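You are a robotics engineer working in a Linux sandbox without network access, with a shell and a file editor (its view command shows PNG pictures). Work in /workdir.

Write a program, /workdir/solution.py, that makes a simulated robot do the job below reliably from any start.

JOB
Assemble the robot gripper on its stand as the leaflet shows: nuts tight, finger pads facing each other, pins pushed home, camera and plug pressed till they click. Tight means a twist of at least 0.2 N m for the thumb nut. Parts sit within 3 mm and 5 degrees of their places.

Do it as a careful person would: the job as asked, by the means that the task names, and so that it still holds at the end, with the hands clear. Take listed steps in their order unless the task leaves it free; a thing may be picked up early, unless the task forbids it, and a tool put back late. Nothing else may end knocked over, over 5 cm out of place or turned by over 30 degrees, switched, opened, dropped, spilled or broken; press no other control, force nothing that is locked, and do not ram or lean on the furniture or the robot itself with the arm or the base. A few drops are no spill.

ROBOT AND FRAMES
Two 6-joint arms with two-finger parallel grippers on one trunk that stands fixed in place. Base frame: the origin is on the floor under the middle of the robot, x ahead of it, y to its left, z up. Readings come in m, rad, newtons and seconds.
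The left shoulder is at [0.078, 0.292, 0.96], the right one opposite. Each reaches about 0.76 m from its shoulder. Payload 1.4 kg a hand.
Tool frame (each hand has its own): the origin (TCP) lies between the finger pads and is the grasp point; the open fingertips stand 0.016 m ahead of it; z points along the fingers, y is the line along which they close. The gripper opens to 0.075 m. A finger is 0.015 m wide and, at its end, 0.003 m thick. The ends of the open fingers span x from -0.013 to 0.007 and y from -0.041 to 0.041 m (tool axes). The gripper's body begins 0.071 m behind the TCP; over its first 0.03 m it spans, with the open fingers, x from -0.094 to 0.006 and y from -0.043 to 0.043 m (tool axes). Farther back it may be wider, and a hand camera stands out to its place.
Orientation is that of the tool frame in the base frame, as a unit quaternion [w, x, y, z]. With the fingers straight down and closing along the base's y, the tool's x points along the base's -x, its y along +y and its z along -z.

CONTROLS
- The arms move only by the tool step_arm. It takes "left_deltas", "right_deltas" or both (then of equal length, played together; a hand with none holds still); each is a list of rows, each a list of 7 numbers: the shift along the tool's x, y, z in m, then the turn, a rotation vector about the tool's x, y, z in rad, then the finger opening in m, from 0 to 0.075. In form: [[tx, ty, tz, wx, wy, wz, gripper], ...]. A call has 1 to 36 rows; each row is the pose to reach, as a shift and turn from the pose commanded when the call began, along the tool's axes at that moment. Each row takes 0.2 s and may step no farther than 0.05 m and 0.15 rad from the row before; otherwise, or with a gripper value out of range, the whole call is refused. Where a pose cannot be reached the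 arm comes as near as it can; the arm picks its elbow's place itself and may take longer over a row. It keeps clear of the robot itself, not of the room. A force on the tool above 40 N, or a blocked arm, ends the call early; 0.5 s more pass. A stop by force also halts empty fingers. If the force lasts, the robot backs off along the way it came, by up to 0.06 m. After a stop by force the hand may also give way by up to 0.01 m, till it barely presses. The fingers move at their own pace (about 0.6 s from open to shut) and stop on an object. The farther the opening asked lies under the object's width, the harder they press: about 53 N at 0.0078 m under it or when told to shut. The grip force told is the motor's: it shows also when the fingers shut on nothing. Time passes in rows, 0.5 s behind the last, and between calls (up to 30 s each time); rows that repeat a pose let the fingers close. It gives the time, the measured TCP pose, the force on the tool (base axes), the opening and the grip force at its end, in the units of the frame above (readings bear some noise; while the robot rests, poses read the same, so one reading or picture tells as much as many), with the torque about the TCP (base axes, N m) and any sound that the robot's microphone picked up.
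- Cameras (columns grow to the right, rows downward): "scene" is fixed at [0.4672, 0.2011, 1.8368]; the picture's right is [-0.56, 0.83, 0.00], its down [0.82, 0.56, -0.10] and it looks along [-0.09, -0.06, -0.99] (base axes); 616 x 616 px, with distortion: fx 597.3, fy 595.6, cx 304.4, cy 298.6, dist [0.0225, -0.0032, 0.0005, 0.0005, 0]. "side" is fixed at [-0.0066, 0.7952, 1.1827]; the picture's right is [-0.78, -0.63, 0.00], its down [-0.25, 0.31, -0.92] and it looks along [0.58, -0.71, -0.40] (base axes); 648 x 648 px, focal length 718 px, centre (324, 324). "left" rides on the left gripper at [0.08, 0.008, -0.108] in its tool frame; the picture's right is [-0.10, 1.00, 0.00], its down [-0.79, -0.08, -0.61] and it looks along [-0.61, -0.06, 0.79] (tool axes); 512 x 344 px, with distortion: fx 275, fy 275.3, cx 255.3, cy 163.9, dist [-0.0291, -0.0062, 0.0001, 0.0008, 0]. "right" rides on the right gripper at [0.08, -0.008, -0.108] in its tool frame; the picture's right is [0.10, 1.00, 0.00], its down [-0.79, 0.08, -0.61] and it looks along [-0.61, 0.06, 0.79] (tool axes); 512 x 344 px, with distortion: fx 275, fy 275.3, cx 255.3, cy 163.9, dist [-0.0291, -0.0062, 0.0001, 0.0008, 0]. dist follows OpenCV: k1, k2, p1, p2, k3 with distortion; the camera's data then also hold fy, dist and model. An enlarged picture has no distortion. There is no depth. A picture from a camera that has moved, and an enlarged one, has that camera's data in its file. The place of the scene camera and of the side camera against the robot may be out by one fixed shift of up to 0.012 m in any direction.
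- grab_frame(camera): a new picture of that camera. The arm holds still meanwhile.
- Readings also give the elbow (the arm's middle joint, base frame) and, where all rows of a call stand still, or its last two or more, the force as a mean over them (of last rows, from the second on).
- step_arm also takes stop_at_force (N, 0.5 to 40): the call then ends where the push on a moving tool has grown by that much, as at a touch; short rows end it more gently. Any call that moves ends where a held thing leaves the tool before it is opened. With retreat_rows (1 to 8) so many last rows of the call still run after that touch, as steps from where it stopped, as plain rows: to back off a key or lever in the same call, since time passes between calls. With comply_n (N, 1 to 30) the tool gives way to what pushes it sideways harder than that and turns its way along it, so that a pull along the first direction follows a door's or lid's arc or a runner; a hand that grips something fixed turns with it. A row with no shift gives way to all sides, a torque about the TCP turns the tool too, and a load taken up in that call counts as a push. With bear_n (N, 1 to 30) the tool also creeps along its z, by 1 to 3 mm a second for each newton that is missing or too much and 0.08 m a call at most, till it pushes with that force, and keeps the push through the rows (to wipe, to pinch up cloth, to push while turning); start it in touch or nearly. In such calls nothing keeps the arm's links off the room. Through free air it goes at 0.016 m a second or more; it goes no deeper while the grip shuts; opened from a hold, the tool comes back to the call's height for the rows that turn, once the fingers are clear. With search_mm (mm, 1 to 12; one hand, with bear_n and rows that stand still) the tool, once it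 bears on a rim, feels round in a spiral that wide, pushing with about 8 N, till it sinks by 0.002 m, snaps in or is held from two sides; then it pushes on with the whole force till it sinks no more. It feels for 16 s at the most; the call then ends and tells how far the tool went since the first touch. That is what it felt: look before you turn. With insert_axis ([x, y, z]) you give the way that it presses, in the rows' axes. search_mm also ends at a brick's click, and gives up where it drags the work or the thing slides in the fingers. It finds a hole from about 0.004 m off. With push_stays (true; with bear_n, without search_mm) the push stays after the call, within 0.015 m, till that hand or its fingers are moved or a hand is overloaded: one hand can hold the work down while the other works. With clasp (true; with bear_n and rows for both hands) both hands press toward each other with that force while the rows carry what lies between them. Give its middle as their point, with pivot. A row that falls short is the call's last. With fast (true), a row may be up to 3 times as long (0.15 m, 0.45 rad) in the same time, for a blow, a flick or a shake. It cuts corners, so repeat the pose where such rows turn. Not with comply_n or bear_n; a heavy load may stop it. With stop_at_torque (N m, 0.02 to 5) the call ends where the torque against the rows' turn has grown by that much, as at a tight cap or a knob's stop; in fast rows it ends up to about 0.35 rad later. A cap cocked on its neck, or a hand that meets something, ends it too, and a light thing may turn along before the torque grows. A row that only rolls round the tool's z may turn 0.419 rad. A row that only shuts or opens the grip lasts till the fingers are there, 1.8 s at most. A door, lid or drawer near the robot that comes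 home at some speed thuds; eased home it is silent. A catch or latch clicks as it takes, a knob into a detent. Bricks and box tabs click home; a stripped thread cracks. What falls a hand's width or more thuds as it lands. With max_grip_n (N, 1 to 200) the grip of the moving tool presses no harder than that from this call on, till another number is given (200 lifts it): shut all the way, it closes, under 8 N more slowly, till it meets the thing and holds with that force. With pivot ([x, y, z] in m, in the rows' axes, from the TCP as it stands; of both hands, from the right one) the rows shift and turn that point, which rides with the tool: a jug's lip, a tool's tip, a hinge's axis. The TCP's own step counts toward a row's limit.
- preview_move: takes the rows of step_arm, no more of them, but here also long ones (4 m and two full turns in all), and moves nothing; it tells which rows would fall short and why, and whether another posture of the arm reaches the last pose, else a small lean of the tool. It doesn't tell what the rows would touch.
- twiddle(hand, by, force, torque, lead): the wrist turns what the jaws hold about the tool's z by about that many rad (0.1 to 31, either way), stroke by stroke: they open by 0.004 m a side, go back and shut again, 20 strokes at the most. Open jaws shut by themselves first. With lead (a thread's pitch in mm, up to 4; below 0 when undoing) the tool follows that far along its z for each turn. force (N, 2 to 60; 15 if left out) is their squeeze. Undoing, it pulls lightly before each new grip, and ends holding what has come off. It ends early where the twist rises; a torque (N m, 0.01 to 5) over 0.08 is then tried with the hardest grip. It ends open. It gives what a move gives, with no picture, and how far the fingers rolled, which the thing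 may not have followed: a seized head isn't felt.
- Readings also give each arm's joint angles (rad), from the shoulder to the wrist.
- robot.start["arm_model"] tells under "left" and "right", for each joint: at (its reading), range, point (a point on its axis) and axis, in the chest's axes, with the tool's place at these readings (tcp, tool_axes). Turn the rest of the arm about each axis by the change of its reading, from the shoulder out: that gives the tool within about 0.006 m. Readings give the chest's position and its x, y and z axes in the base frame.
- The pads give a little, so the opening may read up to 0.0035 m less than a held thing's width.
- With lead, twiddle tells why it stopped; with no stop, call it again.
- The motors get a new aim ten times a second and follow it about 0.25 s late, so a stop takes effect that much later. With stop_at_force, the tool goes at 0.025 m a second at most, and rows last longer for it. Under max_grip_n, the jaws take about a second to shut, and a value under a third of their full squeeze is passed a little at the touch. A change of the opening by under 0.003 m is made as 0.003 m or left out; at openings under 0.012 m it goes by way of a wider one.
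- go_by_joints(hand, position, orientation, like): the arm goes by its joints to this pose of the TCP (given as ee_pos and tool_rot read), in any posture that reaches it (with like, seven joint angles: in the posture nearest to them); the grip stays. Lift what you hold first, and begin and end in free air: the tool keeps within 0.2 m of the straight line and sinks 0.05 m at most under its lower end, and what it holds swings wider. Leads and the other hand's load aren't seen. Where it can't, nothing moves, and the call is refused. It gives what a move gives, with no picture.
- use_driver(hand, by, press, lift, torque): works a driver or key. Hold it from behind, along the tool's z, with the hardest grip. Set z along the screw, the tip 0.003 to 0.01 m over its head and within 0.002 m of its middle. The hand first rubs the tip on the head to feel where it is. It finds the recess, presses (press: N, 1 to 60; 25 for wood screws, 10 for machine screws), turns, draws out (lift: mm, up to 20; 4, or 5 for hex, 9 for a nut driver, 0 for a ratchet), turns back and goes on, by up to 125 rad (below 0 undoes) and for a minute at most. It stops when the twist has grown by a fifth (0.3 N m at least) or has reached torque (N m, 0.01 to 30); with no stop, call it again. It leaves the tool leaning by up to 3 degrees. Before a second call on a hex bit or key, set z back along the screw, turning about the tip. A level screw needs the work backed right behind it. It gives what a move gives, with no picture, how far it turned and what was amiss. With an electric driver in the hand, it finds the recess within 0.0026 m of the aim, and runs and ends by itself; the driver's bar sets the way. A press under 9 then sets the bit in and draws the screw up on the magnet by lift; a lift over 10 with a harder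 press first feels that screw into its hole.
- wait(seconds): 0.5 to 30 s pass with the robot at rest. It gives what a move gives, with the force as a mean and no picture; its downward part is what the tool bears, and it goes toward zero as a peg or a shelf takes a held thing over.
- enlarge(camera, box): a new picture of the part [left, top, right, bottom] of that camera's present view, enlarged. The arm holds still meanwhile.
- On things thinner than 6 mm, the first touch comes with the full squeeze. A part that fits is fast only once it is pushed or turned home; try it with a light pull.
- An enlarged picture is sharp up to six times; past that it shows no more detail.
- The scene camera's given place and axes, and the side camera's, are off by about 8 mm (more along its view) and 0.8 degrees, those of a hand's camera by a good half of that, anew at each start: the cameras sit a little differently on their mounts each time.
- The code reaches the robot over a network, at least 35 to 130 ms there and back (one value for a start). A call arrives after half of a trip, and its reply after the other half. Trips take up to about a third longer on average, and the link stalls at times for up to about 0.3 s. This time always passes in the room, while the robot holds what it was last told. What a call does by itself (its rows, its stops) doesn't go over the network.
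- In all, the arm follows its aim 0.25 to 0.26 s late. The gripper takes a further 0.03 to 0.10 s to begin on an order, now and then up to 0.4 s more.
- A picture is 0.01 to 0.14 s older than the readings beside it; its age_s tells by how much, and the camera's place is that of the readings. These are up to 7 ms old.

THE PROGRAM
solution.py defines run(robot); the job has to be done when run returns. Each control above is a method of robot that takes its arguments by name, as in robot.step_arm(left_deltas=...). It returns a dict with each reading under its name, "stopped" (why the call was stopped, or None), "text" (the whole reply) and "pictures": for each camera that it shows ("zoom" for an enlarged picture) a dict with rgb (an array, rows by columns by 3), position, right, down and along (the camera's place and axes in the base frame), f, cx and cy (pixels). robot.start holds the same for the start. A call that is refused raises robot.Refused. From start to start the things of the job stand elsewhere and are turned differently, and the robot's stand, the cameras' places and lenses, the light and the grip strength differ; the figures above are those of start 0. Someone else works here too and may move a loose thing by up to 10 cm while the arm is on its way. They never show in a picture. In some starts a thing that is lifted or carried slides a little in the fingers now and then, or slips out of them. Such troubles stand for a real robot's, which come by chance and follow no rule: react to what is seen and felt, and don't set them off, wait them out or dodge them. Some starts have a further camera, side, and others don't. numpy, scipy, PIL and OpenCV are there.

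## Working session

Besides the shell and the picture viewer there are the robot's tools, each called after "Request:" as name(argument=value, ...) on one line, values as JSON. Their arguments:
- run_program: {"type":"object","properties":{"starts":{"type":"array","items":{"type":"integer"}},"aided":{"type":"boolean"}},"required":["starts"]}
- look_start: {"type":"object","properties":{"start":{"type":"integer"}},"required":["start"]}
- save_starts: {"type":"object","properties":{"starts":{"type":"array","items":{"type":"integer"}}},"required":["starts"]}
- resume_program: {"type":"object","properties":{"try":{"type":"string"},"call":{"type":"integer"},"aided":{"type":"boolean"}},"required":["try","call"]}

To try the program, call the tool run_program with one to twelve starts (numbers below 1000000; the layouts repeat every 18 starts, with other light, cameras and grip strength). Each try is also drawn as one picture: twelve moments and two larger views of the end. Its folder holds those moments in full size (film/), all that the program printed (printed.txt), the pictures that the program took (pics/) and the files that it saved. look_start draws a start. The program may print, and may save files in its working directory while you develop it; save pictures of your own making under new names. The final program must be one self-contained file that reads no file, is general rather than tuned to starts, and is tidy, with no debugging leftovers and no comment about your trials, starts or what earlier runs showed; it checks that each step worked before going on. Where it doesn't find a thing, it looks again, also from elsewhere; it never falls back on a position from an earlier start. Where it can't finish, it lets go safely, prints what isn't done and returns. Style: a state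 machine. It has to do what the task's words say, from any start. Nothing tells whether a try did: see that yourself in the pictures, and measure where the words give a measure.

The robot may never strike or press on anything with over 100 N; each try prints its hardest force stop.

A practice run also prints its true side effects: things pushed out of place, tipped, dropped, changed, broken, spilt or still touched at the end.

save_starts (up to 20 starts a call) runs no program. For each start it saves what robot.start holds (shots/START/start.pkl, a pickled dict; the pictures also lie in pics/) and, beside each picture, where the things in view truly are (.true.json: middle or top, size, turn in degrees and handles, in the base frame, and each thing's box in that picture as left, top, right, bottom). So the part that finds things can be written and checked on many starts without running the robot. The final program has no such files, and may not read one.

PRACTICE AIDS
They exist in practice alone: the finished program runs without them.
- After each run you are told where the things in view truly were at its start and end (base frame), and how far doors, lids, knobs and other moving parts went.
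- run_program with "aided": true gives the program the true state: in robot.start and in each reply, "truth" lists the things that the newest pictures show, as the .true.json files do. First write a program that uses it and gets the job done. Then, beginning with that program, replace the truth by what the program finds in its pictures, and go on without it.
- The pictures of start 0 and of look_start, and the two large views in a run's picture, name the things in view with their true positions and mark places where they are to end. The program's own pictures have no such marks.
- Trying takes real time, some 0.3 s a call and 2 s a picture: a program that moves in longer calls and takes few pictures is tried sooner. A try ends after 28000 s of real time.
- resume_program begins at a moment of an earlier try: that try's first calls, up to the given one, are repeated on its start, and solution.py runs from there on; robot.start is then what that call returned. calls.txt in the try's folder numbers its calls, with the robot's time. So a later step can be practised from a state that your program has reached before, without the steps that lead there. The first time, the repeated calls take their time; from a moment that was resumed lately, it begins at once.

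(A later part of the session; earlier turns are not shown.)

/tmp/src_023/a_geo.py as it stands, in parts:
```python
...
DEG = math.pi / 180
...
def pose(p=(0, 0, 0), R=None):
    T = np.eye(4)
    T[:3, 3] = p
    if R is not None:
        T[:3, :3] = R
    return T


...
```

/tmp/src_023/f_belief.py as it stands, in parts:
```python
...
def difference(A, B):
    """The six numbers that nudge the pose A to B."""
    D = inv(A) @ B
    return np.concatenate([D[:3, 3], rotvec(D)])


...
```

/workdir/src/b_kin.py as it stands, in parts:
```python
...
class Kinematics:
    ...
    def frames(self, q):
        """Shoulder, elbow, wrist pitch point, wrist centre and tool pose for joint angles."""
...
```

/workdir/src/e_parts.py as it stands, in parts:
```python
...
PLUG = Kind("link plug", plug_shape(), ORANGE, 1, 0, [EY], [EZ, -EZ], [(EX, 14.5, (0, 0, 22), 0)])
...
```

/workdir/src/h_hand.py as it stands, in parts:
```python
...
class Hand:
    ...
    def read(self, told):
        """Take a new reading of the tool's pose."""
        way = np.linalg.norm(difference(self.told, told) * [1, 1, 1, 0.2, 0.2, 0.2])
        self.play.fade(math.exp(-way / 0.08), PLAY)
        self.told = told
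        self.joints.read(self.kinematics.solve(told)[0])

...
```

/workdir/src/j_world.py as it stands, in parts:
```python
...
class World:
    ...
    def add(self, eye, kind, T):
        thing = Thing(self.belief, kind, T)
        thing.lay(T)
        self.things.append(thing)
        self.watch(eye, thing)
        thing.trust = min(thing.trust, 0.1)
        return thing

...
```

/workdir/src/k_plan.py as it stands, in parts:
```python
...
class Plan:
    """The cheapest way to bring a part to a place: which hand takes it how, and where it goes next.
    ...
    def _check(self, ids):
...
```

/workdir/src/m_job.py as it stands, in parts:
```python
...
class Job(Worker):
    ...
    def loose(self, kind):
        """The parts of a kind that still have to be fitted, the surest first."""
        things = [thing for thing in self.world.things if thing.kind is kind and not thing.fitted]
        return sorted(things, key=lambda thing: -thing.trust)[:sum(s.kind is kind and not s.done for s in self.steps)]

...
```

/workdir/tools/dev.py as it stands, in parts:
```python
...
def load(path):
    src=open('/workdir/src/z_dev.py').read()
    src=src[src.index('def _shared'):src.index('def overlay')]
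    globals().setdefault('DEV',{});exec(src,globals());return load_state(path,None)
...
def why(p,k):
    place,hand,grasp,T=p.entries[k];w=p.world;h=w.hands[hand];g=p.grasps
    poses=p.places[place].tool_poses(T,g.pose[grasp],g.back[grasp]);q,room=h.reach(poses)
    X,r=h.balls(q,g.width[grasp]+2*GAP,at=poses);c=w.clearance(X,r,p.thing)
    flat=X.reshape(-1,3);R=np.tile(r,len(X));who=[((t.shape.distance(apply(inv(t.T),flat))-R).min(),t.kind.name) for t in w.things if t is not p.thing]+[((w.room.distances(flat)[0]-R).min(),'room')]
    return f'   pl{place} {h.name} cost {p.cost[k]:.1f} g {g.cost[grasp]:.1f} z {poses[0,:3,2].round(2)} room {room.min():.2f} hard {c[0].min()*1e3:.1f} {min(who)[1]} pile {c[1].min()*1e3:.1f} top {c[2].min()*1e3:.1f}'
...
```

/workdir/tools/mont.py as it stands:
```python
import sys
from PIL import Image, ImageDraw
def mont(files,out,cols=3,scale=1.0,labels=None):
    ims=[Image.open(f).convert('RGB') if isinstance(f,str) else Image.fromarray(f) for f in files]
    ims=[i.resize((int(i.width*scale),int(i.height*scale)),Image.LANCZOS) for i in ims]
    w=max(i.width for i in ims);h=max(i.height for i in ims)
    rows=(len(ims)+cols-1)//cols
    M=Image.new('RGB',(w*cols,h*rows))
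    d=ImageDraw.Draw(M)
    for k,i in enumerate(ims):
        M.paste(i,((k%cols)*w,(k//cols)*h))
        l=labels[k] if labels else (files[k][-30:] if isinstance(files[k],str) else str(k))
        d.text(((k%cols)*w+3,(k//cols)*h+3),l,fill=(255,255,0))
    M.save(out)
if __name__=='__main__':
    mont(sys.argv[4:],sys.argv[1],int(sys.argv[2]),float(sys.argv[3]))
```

View /workdir/v/a.png

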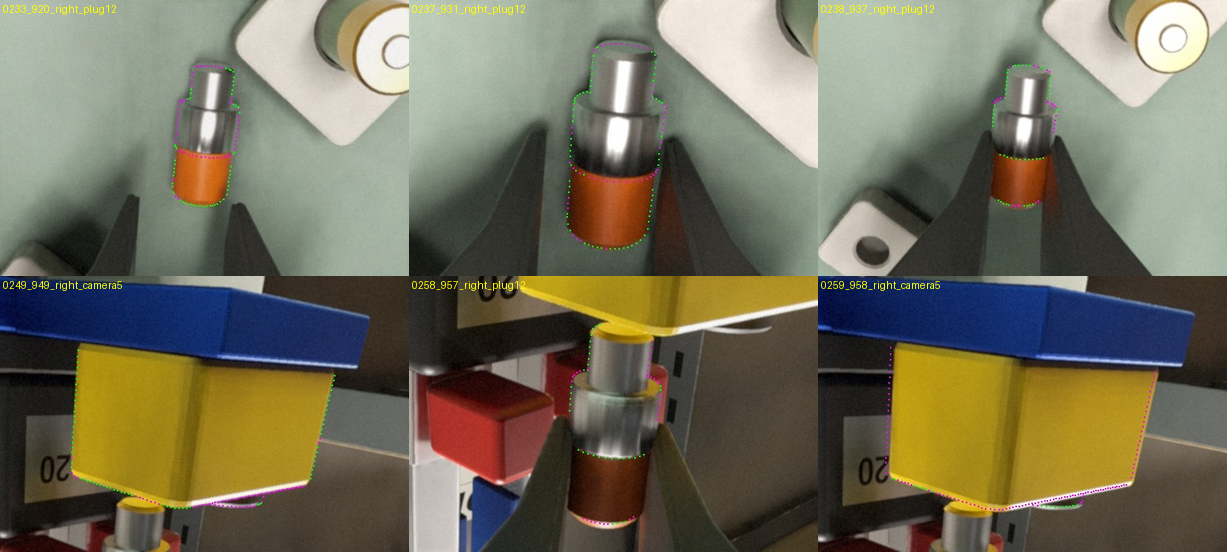

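```bash
cd /workdir; cat tools/dev.py; cat tools/ed.py; cat tools/build.sh; cat src/b_kin.py
```

```text
import pickle,sys,time,json,glob
sys.path.insert(0,'/workdir/tools')
from mont import mont
for _f in sorted(glob.glob('/workdir/src/[a-y]_*.py')): exec(compile(open(_f).read(),_f,'exec'))
np.set_printoptions(precision=3,suppress=True,linewidth=200)
def draw(pic,fits,scale=1,gamma=0.7):
    im=cv2.resize((255*(pic.raw/255.)**gamma).astype(np.uint8),None,fx=scale,fy=scale,interpolation=cv2.INTER_CUBIC)
    for f in fits:
        s,M=f.sight,f.M
        if not len(s.X): continue
        uv,n=s.project(M)
        w=s.misses(M,1.5)[1] if s.found is not None else np.ones(len(uv))
        for p,ww,k in zip(uv,w,s.kind):
            q=np.round((p+0.5)*scale-0.5).astype(int)
            if 0<=q[0]<im.shape[1]-1 and 0<=q[1]<im.shape[0]-1:
                im[q[1]:q[1]+2,q[0]:q[0]+2]=((0,255,0) if k!=CREASE else (0,255,255)) if ww>0.3 else (255,0,255)
    return im
class Fake:
    """scene camera from stored tiles"""
    def __init__(s,n):
        s.start,s.z=pickle.load(open(f'/workdir/data/s{n}.pkl','rb'));s.full=s.z[0][3];s.count=0
        s.f=s.full['f']*4;s.c=np.array([s.full['cx'],s.full['cy']])*4+100;s.m=np.zeros((2664,2664,3),np.uint8)
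        for e in s.z:
            if e[1]=='tile':
                p=e[3];k=s.f/p['f'];A=np.array([[k,0,s.c[0]-.5-k*(p['cx']-.5)],[0,k,s.c[1]-.5-k*(p['cy']-.5)]])
                cv2.warpAffine(cv2.copyMakeBorder(p['rgb'],6,6,6,6,cv2.BORDER_REPLICATE),A-np.array([[0,0,6*k],[0,0,6*k]]),(2664,2664),s.t(),cv2.INTER_CUBIC)
                w=cv2.warpAffine(np.full((628,628),255,np.uint8),A-np.array([[0,0,6*k],[0,0,6*k]]),(2664,2664))
                w2=cv2.warpAffine(np.full((616,616),255,np.uint8),A,(2664,2664))
                mk=((w==255)&(s.m.max(2)==0))|(w2==255);s.m[mk]=s._t[mk]
    def t(s):
        s._t=np.zeros_like(s.m);return s._t
    def grab_frame(s,camera): return {'pictures':{camera:s.full}}
    def enlarge(s,camera,box):
        s.count+=1
        k=616/(box[2]-box[0])/4;c=(np.array([s.full['cx'],s.full['cy']])-box[:2])*k*4
        A=np.array([[k,0,c[0]-.5-k*(s.c[0]-.5)],[0,k,c[1]-.5-k*(s.c[1]-.5)]])
        p={kk:s.full[kk] for kk in('position','right','down','along')};p.update(f=s.f*k,cx=c[0],cy=c[1],rgb=cv2.warpAffine(s.m,A,(616,616),flags=cv2.INTER_CUBIC))
        return {'pictures':{'zoom':p}}
def truth(n):
    T=[]
    for f in glob.glob(f'/workdir/shots/{n%18}/pics/*.true.json'):
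        j=json.load(open(f));j=j if isinstance(j,list) else j.get('things',j)
        for t in j:
            if not any(t['name']==u['name'] and np.allclose(t['centre'],u['centre'],atol=.003) for u in T): T.append(t)
    return T
import io
def load(path):
    src=open('/workdir/src/z_dev.py').read()
    src=src[src.index('def _shared'):src.index('def overlay')]
    globals().setdefault('DEV',{});exec(src,globals());return load_state(path,None)
def room_pic(w):
    r=w.room;r._build();tb,tp=r.maps;low,high=r.low,r.high
    h=((tp[:,:,:r.air.shape[2]]==0)*np.arange(1,r.air.shape[2]+1)).max(2)
    h=cv2.resize(h.astype(np.uint8),r.floor.shape[::-1],interpolation=cv2.INTER_NEAREST)
    im=np.zeros(r.floor.shape+(3,),np.uint8);im[r.floor]=(60,110,70);im[tb<=0]=(200,200,200)
    im[h>0]=cv2.applyColorMap((h*9).astype(np.uint8),cv2.COLORMAP_JET)[...,::-1][h>0]
    f=lambda X:((X[...,:2]-r.LOW[:2])/r.CELL).astype(int)
    for t in w.things:
        a=f(apply(inv(r.T)@t.T,t.shape.cloud)).clip(0,np.array(im.shape[:2])-1);im[a[:,0],a[:,1]]=(255,255,0) if t.trust>0.1 else (255,0,255)
    a,b=f(low),f(high);cv2.rectangle(im,(int(a[1]),int(a[0])),(int(b[1]),int(b[0])),(255,255,255))
    return np.ascontiguousarray(im.transpose(1,0,2)[::-1])
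def why(p,k):
    place,hand,grasp,T=p.entries[k];w=p.world;h=w.hands[hand];g=p.grasps
    poses=p.places[place].tool_poses(T,g.pose[grasp],g.back[grasp]);q,room=h.reach(poses)
    X,r=h.balls(q,g.width[grasp]+2*GAP,at=poses);c=w.clearance(X,r,p.thing)
    flat=X.reshape(-1,3);R=np.tile(r,len(X));who=[((t.shape.distance(apply(inv(t.T),flat))-R).min(),t.kind.name) for t in w.things if t is not p.thing]+[((w.room.distances(flat)[0]-R).min(),'room')]
    return f'   pl{place} {h.name} cost {p.cost[k]:.1f} g {g.cost[grasp]:.1f} z {poses[0,:3,2].round(2)} room {room.min():.2f} hard {c[0].min()*1e3:.1f} {min(who)[1]} pile {c[1].min()*1e3:.1f} top {c[2].min()*1e3:.1f}'
def why_all(p):
    for pl in (0,1):
        ids=np.array([k for k,e in enumerate(p.entries) if e[0]==pl],int)
        if len(ids):
            un=ids[~p.checked[ids]]
            for k in range(0,len(un),50): p._check(un[k:k+50])
            print('  n',len(ids),'ok',(p.cost[ids]<20).sum(),why(p,ids[p.cost[ids].argmin()]))
        else: print('  none',pl)
def sub(f,a,b):
    f='/workdir/src/'+f;s=open(f).read(); assert s.count(a)>=1,(f,a); open(f,'w').write(s.replace(a,b,1))
def between(f,a,b,new):
    f='/workdir/src/'+f;s=open(f).read(); i=s.index(a); j=s.index(b,i) if b else len(s); open(f,'w').write(s[:i]+new+s[j:])
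#!/bin/bash
cd /workdir
if [ "$1" = final ]; then cat src/[a-y]_*.py > solution.py; else cat src/[a-z]_*.py > solution.py; fi
python3 -m py_compile solution.py && wc -l solution.py


# ---------------------------------------------------------------- kinematics

class Kinematics:
    """Closed-form kinematics of one arm, with its sizes taken from the robot's arm model."""

    JOINTS = [0, 1, 3, 4, 5, 6]
    INWARD = 1.25

    def __init__(self, model, chest):
        P = np.array(model["point"]) + chest
        A = np.array(model["axis"])
        at = np.array(model["at"])
        tool = np.array(model["tool_axes"]).T
        self.range = np.array(model["range"])[self.JOINTS]
        self.range[0, 1] = min(self.range[0, 1], self.INWARD)
        self.foot = P[0]
        self.side = float(np.sign(A[0][2]))
        self.shoulder = (np.hypot(*(P[1] - P[0])[:2]), P[1][2])
        self.upper = np.linalg.norm(P[3] - P[1])
        self.fore = np.linalg.norm(P[4] - P[3])
        out = np.array([math.cos(self.side * at[0]), math.sin(self.side * at[0]), 0])
        self.crook = at[1] + at[3] - math.atan2((P[4] - P[3]) @ out, (P[4] - P[3])[2])
        wrist = P[5] + A[5] * ((P[6] - P[5]) @ A[5])
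        self.link = np.linalg.norm(wrist - P[4])
        self.reach = tool.T @ (np.array(model["tcp"]) + chest - wrist)

    def frames(self, q):
        """Shoulder, elbow, wrist pitch point, wrist centre and tool pose for joint angles."""
        q0, q1, q2, q3, q4, q5 = np.moveaxis(np.asarray(q, float)[..., None], -2, 0)
        c, s = np.cos(self.side * q0), np.sin(self.side * q0)
        out, across = EX * c + EY * s, EY * c - EX * s

        def way(a):
            return out * np.sin(a) + EZ * np.cos(a)

        shoulder = np.array([*self.foot[:2], self.shoulder[1]]) + out * self.shoulder[0]
        elbow = shoulder + self.upper * way(q1)
        pitch = elbow + self.fore * way(q1 + q2 - self.crook)
        link, x = way(q1 + q2 + q3), way(q1 + q2 + q3 + math.pi / 2)
        wrist = pitch + self.link * link
        z = link * np.sin(q4) + self.side * across * np.cos(q4)
        y = across * np.sin(q4) - self.side * link * np.cos(q4)
        c, s = np.cos(self.side * q5), np.sin(self.side * q5)
        T = np.zeros(z.shape[:-1] + (4, 4))
        T[..., :3, :3] = np.stack([c * x + s * y, c * y - s * x, z], -1)
        T[..., :3, 3], T[..., 3, 3] = wrist + T[..., :3, :3] @ self.reach, 1
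        return shoulder, elbow, pitch, wrist, T

    def jacobian(self, q):
        """How the tool moves in its own frame with each joint."""
        T, *others = self.frames(q + 1e-5 * np.eye(7, 6, -1))[-1]
        return np.array([difference(T, other) for other in others]).T * 1e5

    def solve(self, T, offsets=0.0):
        """Joint angles for tool poses, and how far inside its limits the arm stays (rad; below 0: out of reach)."""
        R = T[..., :3, :3]
        wrist = T[..., :3, 3] - R @ self.reach - [*self.foot[:2], self.shoulder[1]]
        az = np.arctan2(wrist[..., 1], wrist[..., 0])
        c, s = np.cos(az), np.sin(az)
        total = np.arctan2(R[..., 0, 2] * c + R[..., 1, 2] * s, R[..., 2, 2]) % (2 * math.pi)
        q4 = np.arccos(np.clip(self.side * (R[..., 1, 2] * c - R[..., 0, 2] * s), -1, 1))
        r = np.hypot(wrist[..., 0], wrist[..., 1]) - self.shoulder[0] - self.link * np.sin(total)
        h = wrist[..., 2] - self.link * np.cos(total)
        k = (r * r + h * h - self.upper ** 2 - self.fore ** 2) / (2 * self.upper * self.fore)
        bend = np.arccos(np.clip(k, -1, 1))
        q1 = np.arctan2(r, h) - np.arctan2(self.fore * np.sin(bend), self.upper + self.fore * np.cos(bend))
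        q2 = bend + self.crook
        x = np.stack([c * np.cos(total), s * np.cos(total), -np.sin(total)], -1)
        q5 = self.side * np.arctan2(-(x * R[..., 1]).sum(-1), (x * R[..., 0]).sum(-1))
        q = np.stack([self.side * az, q1, q2, total - q1 - q2, q4, q5], -1) - offsets
        room = np.minimum(q - self.range[:, 0], self.range[:, 1] - q).min(-1)
        return q, np.minimum(room, np.where(k < 1, bend - 0.2, 0.8 - k))
```

```bash
cd /workdir; cat src/i_room.py src/f_belief.py
```

```text
# ---------------------------------------------------------------- the room

class Room:
    """The bench and whatever stands on or round it that is not a known thing.

    Its frame lies on the bench top under the stand, with y toward the back. Wide patches at the back that no camera
    has seen as bare bench are leaflets, which lean back. Whatever else hides the bench from the scene camera is a
    pile of voxels, from which each later view carves those that it looks through. Only dark piles count as tall.
    """

    CELL, VOXEL, LEAN = 2 * MM, 8 * MM, 14 * DEG
    LOW, SIZE = np.array([-0.72, -0.32, 0]), np.array([1.44, 0.68, 0.208])

    def __init__(self, stand, picture, camera):
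        self.cells = self._grid(self.CELL, [1, 1, 0])[:, :, 0]
        self.voxels = self._grid(self.VOXEL, [1, 1, 1])
        self.T = stand
        self.T = stand @ turned(EZ * self._skew(picture, camera))
        self.eye = apply(inv(self.T), camera[:3, 3])
        self.floor = np.zeros(self.cells.shape[:2], bool)
        self.air = np.zeros(self.voxels.shape[:3], bool)
        self.see(picture, camera)
        self.top = self.floor.copy()
        self.in_view = picture.inside(picture.pixels(apply(inv(camera) @ self.T, self.cells)), 2)
        bench = self._big(ndimage.binary_opening(self.floor, iterations=3), 2000)
        ranges = [self.cells[:, 0, 0][bench.sum(1) > 20], self.cells[0, :, 1][bench.sum(0) > 20]]
        self.low, self.high = np.array([(ticks.min(), ticks.max()) for ticks in ranges]).T
        self.maps = None

    def _grid(self, step, axes):
        ticks = [low + (np.arange(round(size / step)) + 0.5) * step if used else [0]
                 for low, size, used in zip(self.LOW, self.SIZE, axes)]
        return np.stack(np.meshgrid(*ticks, indexing="ij"), -1).astype(np.float32)

    @staticmethod
    def _light(picture, share):
        return picture.rgb.max(2) > share * picture.table[2]

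    def _width(self, X, picture, camera, mask=None):
        """For points in the room's frame: how wide (m) the bare bench, or a mask, shows round each."""
        if mask is None:
            mask = cv2.medianBlur(picture.maps(1)[TABLE, BORDER:-BORDER, BORDER:-BORDER], 3) > 0.5
        width = cv2.distanceTransform(mask.astype(np.uint8), cv2.DIST_L2, 3).clip(0, 99)
        C = apply(inv(camera) @ self.T, X)
        uv = picture.pixels(C)
        at = np.round(uv).clip(0, picture.size - 1).astype(int)
        return width[at[..., 1], at[..., 0]] * C[..., 2].clip(0) / picture.f * picture.inside(uv)

    @staticmethod
    def _big(mask, area):
        labels = ndimage.label(mask)[0]
        return (np.bincount(labels.ravel()) > area)[labels] & mask

    def _skew(self, picture, camera):
        """The direction of the bench's long edges."""
        bench = self._big(self._width(self.cells, picture, camera) > 0, 2000)
        rim = self.cells[bench & ~ndimage.binary_erosion(bench, iterations=2)]
        rim = rim[picture.inside(picture.pixels(apply(inv(camera) @ self.T, rim)), 8) & (rim[:, 1] < -0.08)]
        turns = np.arange(-12, 12.1, 0.25) * DEG
        counts = [np.histogram(rim @ rot(EZ * turn)[:, 1], np.arange(-0.5, 0, 4 * MM))[0].max() for turn in turns]
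        return turns[np.argmax(counts)] if max(counts) > 100 else 0.0

    def see(self, picture, camera):
        self.floor |= self._width(self.cells, picture, camera) > 0
        self.air[~self.air] = self._width(self.voxels[~self.air], picture, camera) > 0.75 * self.VOXEL
        high = ~self.air & (self.voxels[..., 2] > 0.065)
        self.air[high] = self._width(self.voxels[high], picture, camera, self._light(picture, 0.7)) > 0.75 * self.VOXEL
        self.maps = None

    def explain(self, shape, T):
        """A known thing accounts for the room it takes and for the bench that it hides from the scene camera."""
        T = inv(self.T) @ T
        near = np.linalg.norm(self.cells - T[:3, 3], axis=-1) < 0.2
        behind = hidden(self.cells[near], self.eye, moved(shape.solids, T), None, 7 * MM)
        self.floor[near] |= behind
        self.top[near] |= behind
        near = np.linalg.norm(self.voxels - T[:3, 3], axis=-1) < 0.15
        self.air[near] |= shape.distance(apply(inv(T), self.voxels[near])) < 12 * MM
        X = apply(T, shape.cloud)[:, :2]
        self.low, self.high = np.minimum(self.low, X.min(0) - 0.01), np.maximum(self.high, X.max(0) + 0.01)
        self.maps = None

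    def _build(self):
        u, v = self.cells[..., 0], self.cells[..., 1]
        within = ((self.cells[..., :2] > self.low + 6 * MM) & (self.cells[..., :2] < self.high - 6 * MM)).all(-1)
        taken = (~ndimage.binary_opening(self.floor, iterations=2) | ~within) & (v > 0.05)
        boards = cv2.morphologyEx(taken.astype(np.uint8), cv2.MORPH_OPEN, np.ones((101, 45))) > 0
        to_boards = (ndimage.distance_transform_edt(~boards) - ndimage.distance_transform_edt(boards)) * self.CELL
        front = v[boards & (np.abs(u) < 0.1)].min(initial=1.0)
        piles = ~np.where(self.in_view, self.top, self.floor) & within & (v < front - 8 * MM)
        piles = self._big(ndimage.binary_opening(piles), 20)
        piles = ndimage.binary_dilation(piles, iterations=2)
        X = self.voxels[~self.air]
        shadows = self.eye + (X - self.eye) * self.eye[2] / (self.eye[2] - X[:, 2:])
        solid = ~self.air
        solid[~self.air] = ndimage.map_coordinates(piles, (shadows - self.LOW)[:, :2].T / self.CELL - 0.5, order=0)
        solid = np.pad(self._big(solid, 3), ((0, 0), (0, 0), (0, 6)))
        self.maps = to_boards, ndimage.distance_transform_edt(~solid) * self.VOXEL

    def seen_bare(self, X):
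        at = (apply(inv(self.T), X) - self.LOW)[:, :2].T / self.CELL - 0.5
        return ndimage.map_coordinates(self.floor, at, order=0)

    def on_bench(self, X, margin=0.0):
        X = apply(inv(self.T), X)[..., :2]
        return ((X > self.low + margin) & (X < self.high - margin)).all(-1)

    def distances(self, X):
        """How far points are from the bench's surroundings, and how far from the piles."""
        if self.maps is None:
            self._build()
        low, high, (to_boards, to_piles) = self.low, self.high, self.maps
        u, v, h = (X := apply(inv(self.T), X)).T
        ends = np.maximum(np.minimum(u - low[0], high[0] - u) + 0.018, low[1] - 0.03 - v)
        at = np.stack([u - self.LOW[0], v - h * math.tan(self.LEAN) - self.LOW[1]]) / self.CELL - 0.5
        boards = np.maximum(ndimage.map_coordinates(to_boards, at, order=0, mode="nearest"), h - 0.31)
        piles = ndimage.map_coordinates(to_piles, (X - self.LOW).T / self.VOXEL - 0.5, order=1, cval=0.2)
        return np.minimum(np.minimum(ends, high[1] + 0.01 - v), boards), piles - 2 * MM


# ---------------------------------------------------------------- what is believed to be where

def spread(shift, turn):
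    """A covariance from deviations in mm and degrees, one number or three each."""
    return np.diag(np.concatenate([np.ones(3) * shift * MM, np.ones(3) * turn * DEG]) ** 2)


def difference(A, B):
    """The six numbers that nudge the pose A to B."""
    D = inv(A) @ B
    return np.concatenate([D[:3, 3], rotvec(D)])


def apart(A, B):
    """How far two poses differ, a turn counting as the way that it makes at 50 mm."""
    return np.linalg.norm(difference(A, B) * [1, 1, 1, 0.05, 0.05, 0.05])


class Frame:
    """A pose in a parent frame whose error is a part of the belief."""

    def __init__(self, belief, parent, local, covariance):
        self.belief, self.parent, self.local = belief, parent, local
        self.at = belief.add(self, covariance)

    def correct(self, d):
        self.local = nudge(self.local, d)

    def slope(self):
        return np.eye(6)

    @property
    def T(self):
        return self.parent.T @ self.local if self.parent else self.local

    def jacobian(self):
        """How this frame moves in itself with each error of the belief."""
        J = adjoint(inv(self.local)) @ self.parent.jacobian() if self.parent else np.zeros((6, len(self.belief.P)))
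        J[:, self.at] += self.slope()
        return J

    def seen_from(self, other):
        """The pose in another frame (None: the room), and its Jacobian."""
        if other is None:
            return self.T, self.jacobian()
        M = inv(other.T) @ self.T
        return M, self.jacobian() - adjoint(inv(M)) @ other.jacobian()

    def doubt(self, other=None):
        J = self.seen_from(other)[1]
        return J @ self.belief.P @ J.T

    def attach(self, parent):
        """Ride with another parent from now on."""
        self.local, J = self.seen_from(parent)
        self.parent = parent
        P = self.belief.P
        P[self.at] = J @ P
        P[:, self.at] = P @ J.T

    def reset(self, parent, local, covariance):
        self.parent, self.local = parent, local
        self.belief.P[self.at] = self.belief.P[:, self.at] = 0
        self.loosen(covariance)

    def loosen(self, covariance):
        self.belief.P[self.at, self.at] += covariance

    def shift_by(self, D):
        """Move by D in its own frame, taking the doubt along."""
        A, P = adjoint(inv(D)), self.belief.P
        self.local = self.local @ D
        P[self.at] = A @ P[self.at]
        P[:, self.at] = P[:, self.at] @ A.T

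    def fade(self, share, covariance):
        """Keep only a share of what was learnt about an error that comes and goes."""
        self.local = between(pose(), self.local, share)
        self.belief.P[self.at] *= share
        self.belief.P[:, self.at] *= share
        self.loosen((1 - share ** 2) * covariance)


class Joints(Frame):
    """The tool as the joints really put it: their readings err by offsets, scales, sag and backlash."""

    DEVIATION = np.concatenate([np.array([0.5, 1.8, 1.8, 3, 3, 3]) * DEG, [0.015] * 6, [0.05, 0.05, 0.05, 0.15, 0.001]])
    USUAL = np.array([0, 0.8, 1.2, 1.0, math.pi / 2, 0])

    def __init__(self, belief, parent, kinematics):
        super().__init__(belief, parent, pose(), np.diag(self.DEVIATION ** 2))
        self.kinematics = kinematics
        self.errors = np.zeros(len(self.DEVIATION))
        self.errors[-1] = 0.002
        self.q, self.lag, self._slope = None, 0.0, None

    def terms(self, q, lag):
        _, elbow, pitch, wrist, T = self.kinematics.frames(q)
        out = unit((pitch - self.kinematics.foot) * [1, 1, 0])
        elbow, pitch, hand = (np.array([elbow, pitch, (wrist + T[:3, 3]) / 2]) - self.kinematics.foot) @ out
        A = np.zeros((6, len(self.errors)))
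        A[:, :6], A[:, 6:12] = np.eye(6), np.diag(q - self.USUAL)
        A[1, 12], A[1, 13], A[2, 14], A[3, 15] = pitch - 0.4, elbow - 0.15, pitch - elbow - 0.22, hand - pitch
        A[0, 16] = -lag
        return A

    def lag_at(self, q):
        """Which side of its backlash the first joint is on after going straight to q."""
        return float(np.clip(self.lag + (q[0] - self.q[0]) / 0.003, -1, 1)) if self.q is not None else 0.0

    def pass_by(self, q):
        self.lag, self.q = self.lag_at(q), q

    def read(self, q):
        self.pass_by(q)
        self.correct(0)

    def correct(self, d):
        self.errors = self.errors + d
        self.local = self.kinematics.frames(self.q + self.terms(self.q, self.lag) @ self.errors)[-1]
        self._slope = None

    def slope(self):
        if self._slope is None:
            A = self.terms(self.q, self.lag)
            self._slope = self.kinematics.jacobian(self.q + A @ self.errors) @ A
        return self._slope


class Belief:
    """One Kalman filter over the errors of the cameras, the arms and the things."""

    def __init__(self):
        self.P = np.zeros((0, 0))
        self.frames = []

    def add(self, frame, covariance):
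        at = slice(len(self.P), len(self.P) + len(covariance))
        self.P = np.pad(self.P, (0, len(covariance)))
        self.P[at, at] = covariance
        self.frames.append(frame)
        return at

    def learn(self, frame, viewer, M, H, g):
        """Take in a fit of `frame` as seen from `viewer`: the normal equations H, g at the pose M."""
        total = np.zeros(len(self.P))
        for _ in range(3):
            now, J = frame.seen_from(viewer)
            gain = self.P @ J.T @ np.linalg.inv(np.eye(6) + H @ J @ self.P @ J.T)
            step = gain @ (g - H @ (difference(M, now) - J @ total)) - total
            total += step
            for other in self.frames:
                other.correct(step[other.at])
            if np.abs(step).max() < 0.002:
                break
        self.P -= gain @ H @ J @ self.P
        self.P = (self.P + self.P.T) / 2
```

```bash
cd /workdir; export OMP_NUM_THREADS=1; cat > /tmp/t1.py <<'E'
exec(open('/workdir/tools/dev.py').read())
def log(*a): pass
job=load('/workdir/runs/030_start0/ck_913_choose.pkl');w=job.world
step=job.steps[-1];thing=job.loose(PLUG)[0]
print(thing.middle, thing.T[:3,2], 'stand', w.stand.T[:3,3], w.stand.T[:3,0])
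p=Plan(w,thing,step,job.banned)
print(p.total)
for pl in (0,1):
    ids=np.array([k for k,e in enumerate(p.entries) if e[0]==pl],int)
    un=ids[~p.checked[ids]];un=un[np.argsort(p.cost[un])[:2500]]
    for k in range(0,len(un),50): p._check(un[k:k+50])
    ids=ids[p.checked[ids]]
    print(pl,len(ids))
    seen=set()
    for k in ids[np.argsort(p.cost[ids])]:
        G=p.grasps.pose[p.entries[k][2]]
        a=round(math.degrees(math.atan2(G[2,0],-G[2,2])))
        if (a,p.entries[k][1]) in seen: continue
        seen.add((a,p.entries[k][1]))
        T=p.entries[k][3]@G
        print(a,why(p,k),'x',T[:3,0].round(2))
        if len(seen)>22: break
E
python3 /tmp/t1.py
```

```text
[ 0.501 -0.206  0.726] [-0.561  0.828 -0.01 ] stand [0.483 0.11  0.72 ] [-0.014 -1.    -0.   ]
16.472971380928634
0 78
90    pl0 right cost 14.7 g 1.1 z [ 0.07  0.03 -1.  ] room 0.72 hard 51.0 holder pile -18.6 top 1.8 x [-0.56  0.83 -0.01]
100    pl0 right cost 14.8 g 1.1 z [-0.03  0.18 -0.98] room 0.57 hard 39.0 holder pile -21.8 top 1.1 x [-0.56  0.81  0.16]
-90    pl0 right cost 14.8 g 1.1 z [ 0.07  0.03 -1.  ] room 0.17 hard 27.4 holder pile -40.0 top 1.9 x [ 0.56 -0.83  0.01]
-80    pl0 right cost 14.8 g 1.1 z [ 0.16 -0.11 -0.98] room 0.23 hard 22.6 holder pile -38.4 top 1.0 x [ 0.54 -0.82  0.18]
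80    pl0 right cost 14.9 g 1.1 z [ 0.16 -0.11 -0.98] room 0.85 hard 65.0 holder pile -28.5 top 0.9 x [-0.54  0.82 -0.18]
110    pl0 right cost 15.0 g 1.1 z [-0.13  0.31 -0.94] room 0.36 hard 26.0 room pile -40.0 top 0.4 x [-0.55  0.77  0.33]
-100    pl0 right cost 15.6 g 1.1 z [-0.03  0.18 -0.98] room 0.08 hard 31.1 holder pile -33.5 top 1.0 x [ 0.56 -0.81 -0.16]
1 2454
30    pl1 left cost 0.9 g 0.7 z [ 0.43  0.25 -0.87] room 0.20 hard 5.2 wrist camera pile 133.8 top 96.9 x [0.75 0.43 0.5 ]
10    pl1 left cost 0.9 g 0.7 z [ 0.12  0.12 -0.98] room 0.37 hard 4.2 lock pin pile 92.2 top 97.9 x [0.7  0.69 0.17]
40    pl1 left cost 0.9 g 0.7 z [ 0.56  0.32 -0.77] room 0.24 hard 5.0 wrist camera pile 127.4 top 86.9 x [0.67 0.38 0.64]
20    pl1 left cost 0.9 g 0.3 z [ 0.24  0.24 -0.94] room 0.44 hard 3.5 lock pin pile 122.2 top 95.4 x [0.67 0.66 0.34]
-40    pl1 left cost 1.0 g 0.3 z [ 0.55 -0.33 -0.77] room 0.74 hard 3.9 wrist camera pile 107.4 top 94.8 x [-0.66  0.39 -0.64]
-50    pl1 left cost 1.0 g 0.3 z [ 0.66 -0.39 -0.64] room 0.57 hard 4.2 wrist camera pile 122.8 top 93.5 x [-0.55  0.33 -0.77]
-30    pl1 left cost 1.0 g 1.1 z [ 0.48  0.13 -0.87] room 0.62 hard 5.1 wrist camera pile 98.8 top 97.9 x [-0.84 -0.22 -0.5 ]
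-30    pl1 right cost 1.0 g 1.1 z [ 0.48  0.13 -0.87] room 0.37 hard 5.1 wrist camera pile 98.8 top 97.9 x [-0.84 -0.22 -0.5 ]
-60    pl1 left cost 1.0 g 0.3 z [ 0.75 -0.44 -0.5 ] room 0.39 hard 4.6 wrist camera pile 138.7 top 66.4 x [-0.43  0.25 -0.87]
-40    pl1 right cost 1.0 g 0.7 z [ 0.56  0.32 -0.77] room 0.38 hard 4.5 lock pin pile 109.1 top 96.3 x [-0.67 -0.38 -0.64]
-50    pl1 right cost 1.0 g 1.1 z [ 0.67  0.38 -0.64] room 0.35 hard 6.0 wrist camera pile 126.9 top 95.7 x [-0.56 -0.32 -0.77]
50    pl1 left cost 1.0 g 1.1 z [ 0.67  0.38 -0.64] room 0.27 hard 6.0 wrist camera pile 125.5 top 70.0 x [0.56 0.32 0.77]
-70    pl1 left cost 1.3 g 0.3 z [ 0.81 -0.48 -0.34] room 0.26 hard 4.2 wrist camera pile 148.0 top 39.7 x [-0.3   0.17 -0.94]
-60    pl1 right cost 1.3 g 1.1 z [ 0.75  0.43 -0.5 ] room 0.33 hard 5.1 wrist camera pile 144.4 top 68.2 x [-0.44 -0.25 -0.87]
60    pl1 left cost 1.3 g 1.1 z [ 0.75  0.43 -0.5 ] room 0.23 hard 5.2 wrist camera pile 127.6 top 52.9 x [0.44 0.25 0.87]
-70    pl1 right cost 1.4 g 1.1 z [ 0.67  0.66 -0.34] room 0.43 hard 5.2 lock pin pile 101.9 top 40.9 x [-0.24 -0.24 -0.94]
0    pl1 left cost 1.4 g 0.0 z [-0. -0. -1.] room 0.30 hard 1.4 lock pin pile 70.5 top 93.7 x [ 0.71  0.7  -0.  ]
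-20    pl1 left cost 1.6 g 1.1 z [ 0.34 -0.   -0.94] room 0.71 hard 2.7 padded finger pile 87.8 top 98.5 x [-0.94  0.01 -0.34]
-80    pl1 right cost 1.6 g 0.0 z [ 0.26  0.95 -0.17] room 0.39 hard 2.9 lock pin pile 21.6 top 13.7 x [-0.05 -0.17 -0.98]
20    pl1 right cost 1.6 g 1.1 z [ 0.33 -0.09 -0.94] room 0.13 hard 3.8 wrist camera pile 132.0 top 98.7 x [ 0.91 -0.25  0.34]
30    pl1 right cost 1.6 g 1.1 z [ 0.48 -0.13 -0.87] room 0.16 hard 3.4 wrist camera pile 148.0 top 98.2 x [ 0.84 -0.23  0.5 ]
10    pl1 right cost 1.7 g 1.1 z [ 0.17 -0.05 -0.98] room 0.10 hard 4.5 wrist camera pile 79.1 top 99.4 x [ 0.95 -0.26  0.17]
40    pl1 right cost 1.9 g 0.7 z [ 0.62 -0.17 -0.77] room 0.13 hard 2.7 wrist camera pile 148.0 top 86.9 x [ 0.74 -0.2   0.64]
```

```bash
cd /workdir; export OMP_NUM_THREADS=1; grep -h -o "heard: [a-z, ]*" runs/*/log.txt | sort | uniq -c; cat > /tmp/t2.py <<'E'
exec(open('/workdir/tools/dev.py').read())
job=load('/workdir/runs/030_start0/ck_913_choose.pkl');w=job.world
K={h.name:h.kinematics for h in w.hands}
print(K['left'].reach,K['left'].link,K['left'].range)
for f in sorted(glob.glob('/workdir/runs/0[12][0-9]_*/moves.pkl')+glob.glob('/workdir/runs/030_*/moves.pkl')):
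    fh=open(f,'rb')
    while 1:
        try: m=pickle.load(fh)
        except EOFError: break
        k=K[m['hand']];a=m['aims'][-1];q=m['q']
        d=difference(k.frames(q)[-1],k.frames(a)[-1])
        s=m['stop'] or ''
        if 'blocked' in s or np.linalg.norm(d[:3])>0.06 and not s:
            d0=difference(k.frames(m['before'][1])[-1],k.frames(m['before'][0])[-1])
            print(f[14:17],m['call'],len(m['aims']),s[11:18] if s else '--','mm',round(np.linalg.norm(d0[:3])*1e3),round(np.linalg.norm(d[:3])*1e3),'deg',round(np.linalg.norm(d[3:])/DEG),'dq',(a-q).round(2))
E
python3 /tmp/t2.py | tail -50
```

```text
      1 heard: pop stops so far
      2 heard: snap
027 715 1 -- mm 94 120 deg 25 dq [-0.08 -0.02 -0.06 -0.27  0.2   0.  ]
027 722 13 -- mm 6 64 deg 13 dq [-0.04 -0.01 -0.04 -0.13  0.12  0.01]
027 724 1 -- mm 30 61 deg 12 dq [-0.04  0.01 -0.06 -0.13  0.1  -0.  ]
027 725 1 -- mm 61 92 deg 18 dq [-0.06  0.02 -0.09 -0.19  0.15 -0.  ]
027 767 1 -- mm 40 62 deg 13 dq [-0.04 -0.02 -0.02 -0.15  0.09  0.01]
027 768 1 -- mm 62 90 deg 18 dq [-0.06 -0.03 -0.03 -0.21  0.13  0.01]
027 769 1 -- mm 90 112 deg 23 dq [-0.08 -0.03 -0.04 -0.26  0.17  0.02]
027 780 1 -- mm 56 86 deg 18 dq [-0.06 -0.01 -0.03 -0.22  0.12 -0.  ]
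027 781 1 -- mm 86 115 deg 24 dq [-0.08 -0.01 -0.05 -0.28  0.18 -0.  ]
027 782 1 -- mm 115 145 deg 30 dq [-0.1  -0.01 -0.07 -0.35  0.23  0.  ]
027 789 12 -- mm 5 61 deg 13 dq [-0.04 -0.03 -0.01 -0.16  0.09  0.01]
027 791 1 -- mm 35 68 deg 13 dq [-0.05 -0.   -0.05 -0.14  0.09 -0.  ]
027 833 1 -- mm 37 60 deg 13 dq [-0.04 -0.01 -0.03 -0.14  0.1   0.01]
027 834 1 -- mm 60 85 deg 18 dq [-0.06 -0.02 -0.03 -0.2   0.14  0.01]
027 835 1 -- mm 85 110 deg 23 dq [-0.08 -0.02 -0.04 -0.26  0.17  0.01]
027 845 1 -- mm 55 86 deg 18 dq [-0.06 -0.01 -0.03 -0.21  0.13  0.  ]
027 846 1 -- mm 86 114 deg 24 dq [-0.08 -0.01 -0.04 -0.29  0.19  0.01]
027 847 1 -- mm 114 144 deg 30 dq [-0.1  -0.02 -0.05 -0.37  0.24  0.01]
027 854 12 -- mm 5 60 deg 13 dq [-0.04 -0.02 -0.02 -0.15  0.1   0.01]
027 856 1 -- mm 30 69 deg 14 dq [-0.05 -0.01 -0.03 -0.16  0.1   0.01]
027 857 1 -- mm 69 100 deg 21 dq [-0.07 -0.   -0.05 -0.24  0.17  0.  ]
028 785 5 -- mm 56 86 deg 17 dq [-0.03 -0.01 -0.07 -0.21  0.06  0.  ]
028 786 5 -- mm 86 115 deg 23 dq [-0.04 -0.02 -0.08 -0.28  0.09  0.  ]
028 787 5 row 5 ( mm 115 154 deg 32 dq [-0.05 -0.03 -0.1  -0.39  0.12 -0.  ]
028 791 5 -- mm 37 66 deg 13 dq [-0.02 -0.01 -0.06 -0.14  0.03  0.01]
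028 792 5 -- mm 66 93 deg 18 dq [-0.02 -0.02 -0.08 -0.2   0.06  0.01]
028 793 5 row 5 ( mm 93 137 deg 28 dq [-0.04 -0.03 -0.1  -0.33  0.09  0.01]
028 798 6 -- mm 54 79 deg 15 dq [-0.03 -0.02 -0.07 -0.17  0.02  0.01]
028 799 6 -- mm 79 99 deg 20 dq [-0.03 -0.02 -0.08 -0.22  0.03  0.02]
028 800 6 -- mm 99 123 deg 25 dq [-0.04 -0.02 -0.1  -0.29  0.05  0.02]
029 703 4 -- mm 37 60 deg 12 dq [-0.01 -0.02 -0.04 -0.15  0.04  0.  ]
029 877 5 -- mm 45 68 deg 12 dq [ 0.    0.06  0.04  0.11 -0.03 -0.  ]
029 878 6 -- mm 68 83 deg 15 dq [-0.    0.08  0.06  0.13 -0.03  0.  ]
029 879 6 -- mm 83 102 deg 19 dq [-0.    0.09  0.07  0.16 -0.04 -0.  ]
029 884 6 -- mm 43 61 deg 11 dq [ 0.01  0.05  0.05  0.1  -0.02 -0.  ]
029 885 6 -- mm 61 80 deg 15 dq [ 0.    0.07  0.06  0.13 -0.03 -0.  ]
029 886 6 -- mm 80 100 deg 19 dq [ 0.    0.09  0.07  0.16 -0.04 -0.01]
029 887 6 -- mm 100 117 deg 22 dq [ 0.    0.11  0.08  0.19 -0.05 -0.  ]
029 892 7 -- mm 48 67 deg 12 dq [ 0.01  0.06  0.05  0.11 -0.02 -0.  ]
029 893 7 -- mm 67 92 deg 17 dq [ 0.    0.08  0.06  0.15 -0.04 -0.01]
029 894 7 -- mm 92 115 deg 22 dq [-0.    0.11  0.08  0.18 -0.05 -0.  ]
029 895 7 -- mm 115 134 deg 25 dq [-0.    0.13  0.09  0.22 -0.05 -0.  ]
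030 703 6 -- mm 35 68 deg 13 dq [-0.05 -0.01 -0.04 -0.14  0.1   0.  ]
030 774 6 -- mm 37 64 deg 13 dq [-0.05  0.   -0.03 -0.14  0.11  0.  ]
030 878 6 -- mm 49 68 deg 12 dq [ 0.    0.07  0.05  0.1  -0.03 -0.  ]
030 879 6 -- mm 68 91 deg 17 dq [ 0.    0.1   0.06  0.14 -0.03  0.  ]
030 965 6 -- mm 17 74 deg 14 dq [-0.    0.05  0.02  0.18 -0.    0.  ]
030 966 6 row 6 ( mm 74 140 deg 26 dq [-0.    0.08  0.04  0.34  0.    0.  ]
030 970 6 row 6 ( mm 60 128 deg 23 dq [-0.    0.08  0.04  0.28  0.    0.  ]
030 974 7 row 7 ( mm 60 139 deg 25 dq [-0.    0.08  0.05  0.31 -0.   -0.  ]
```

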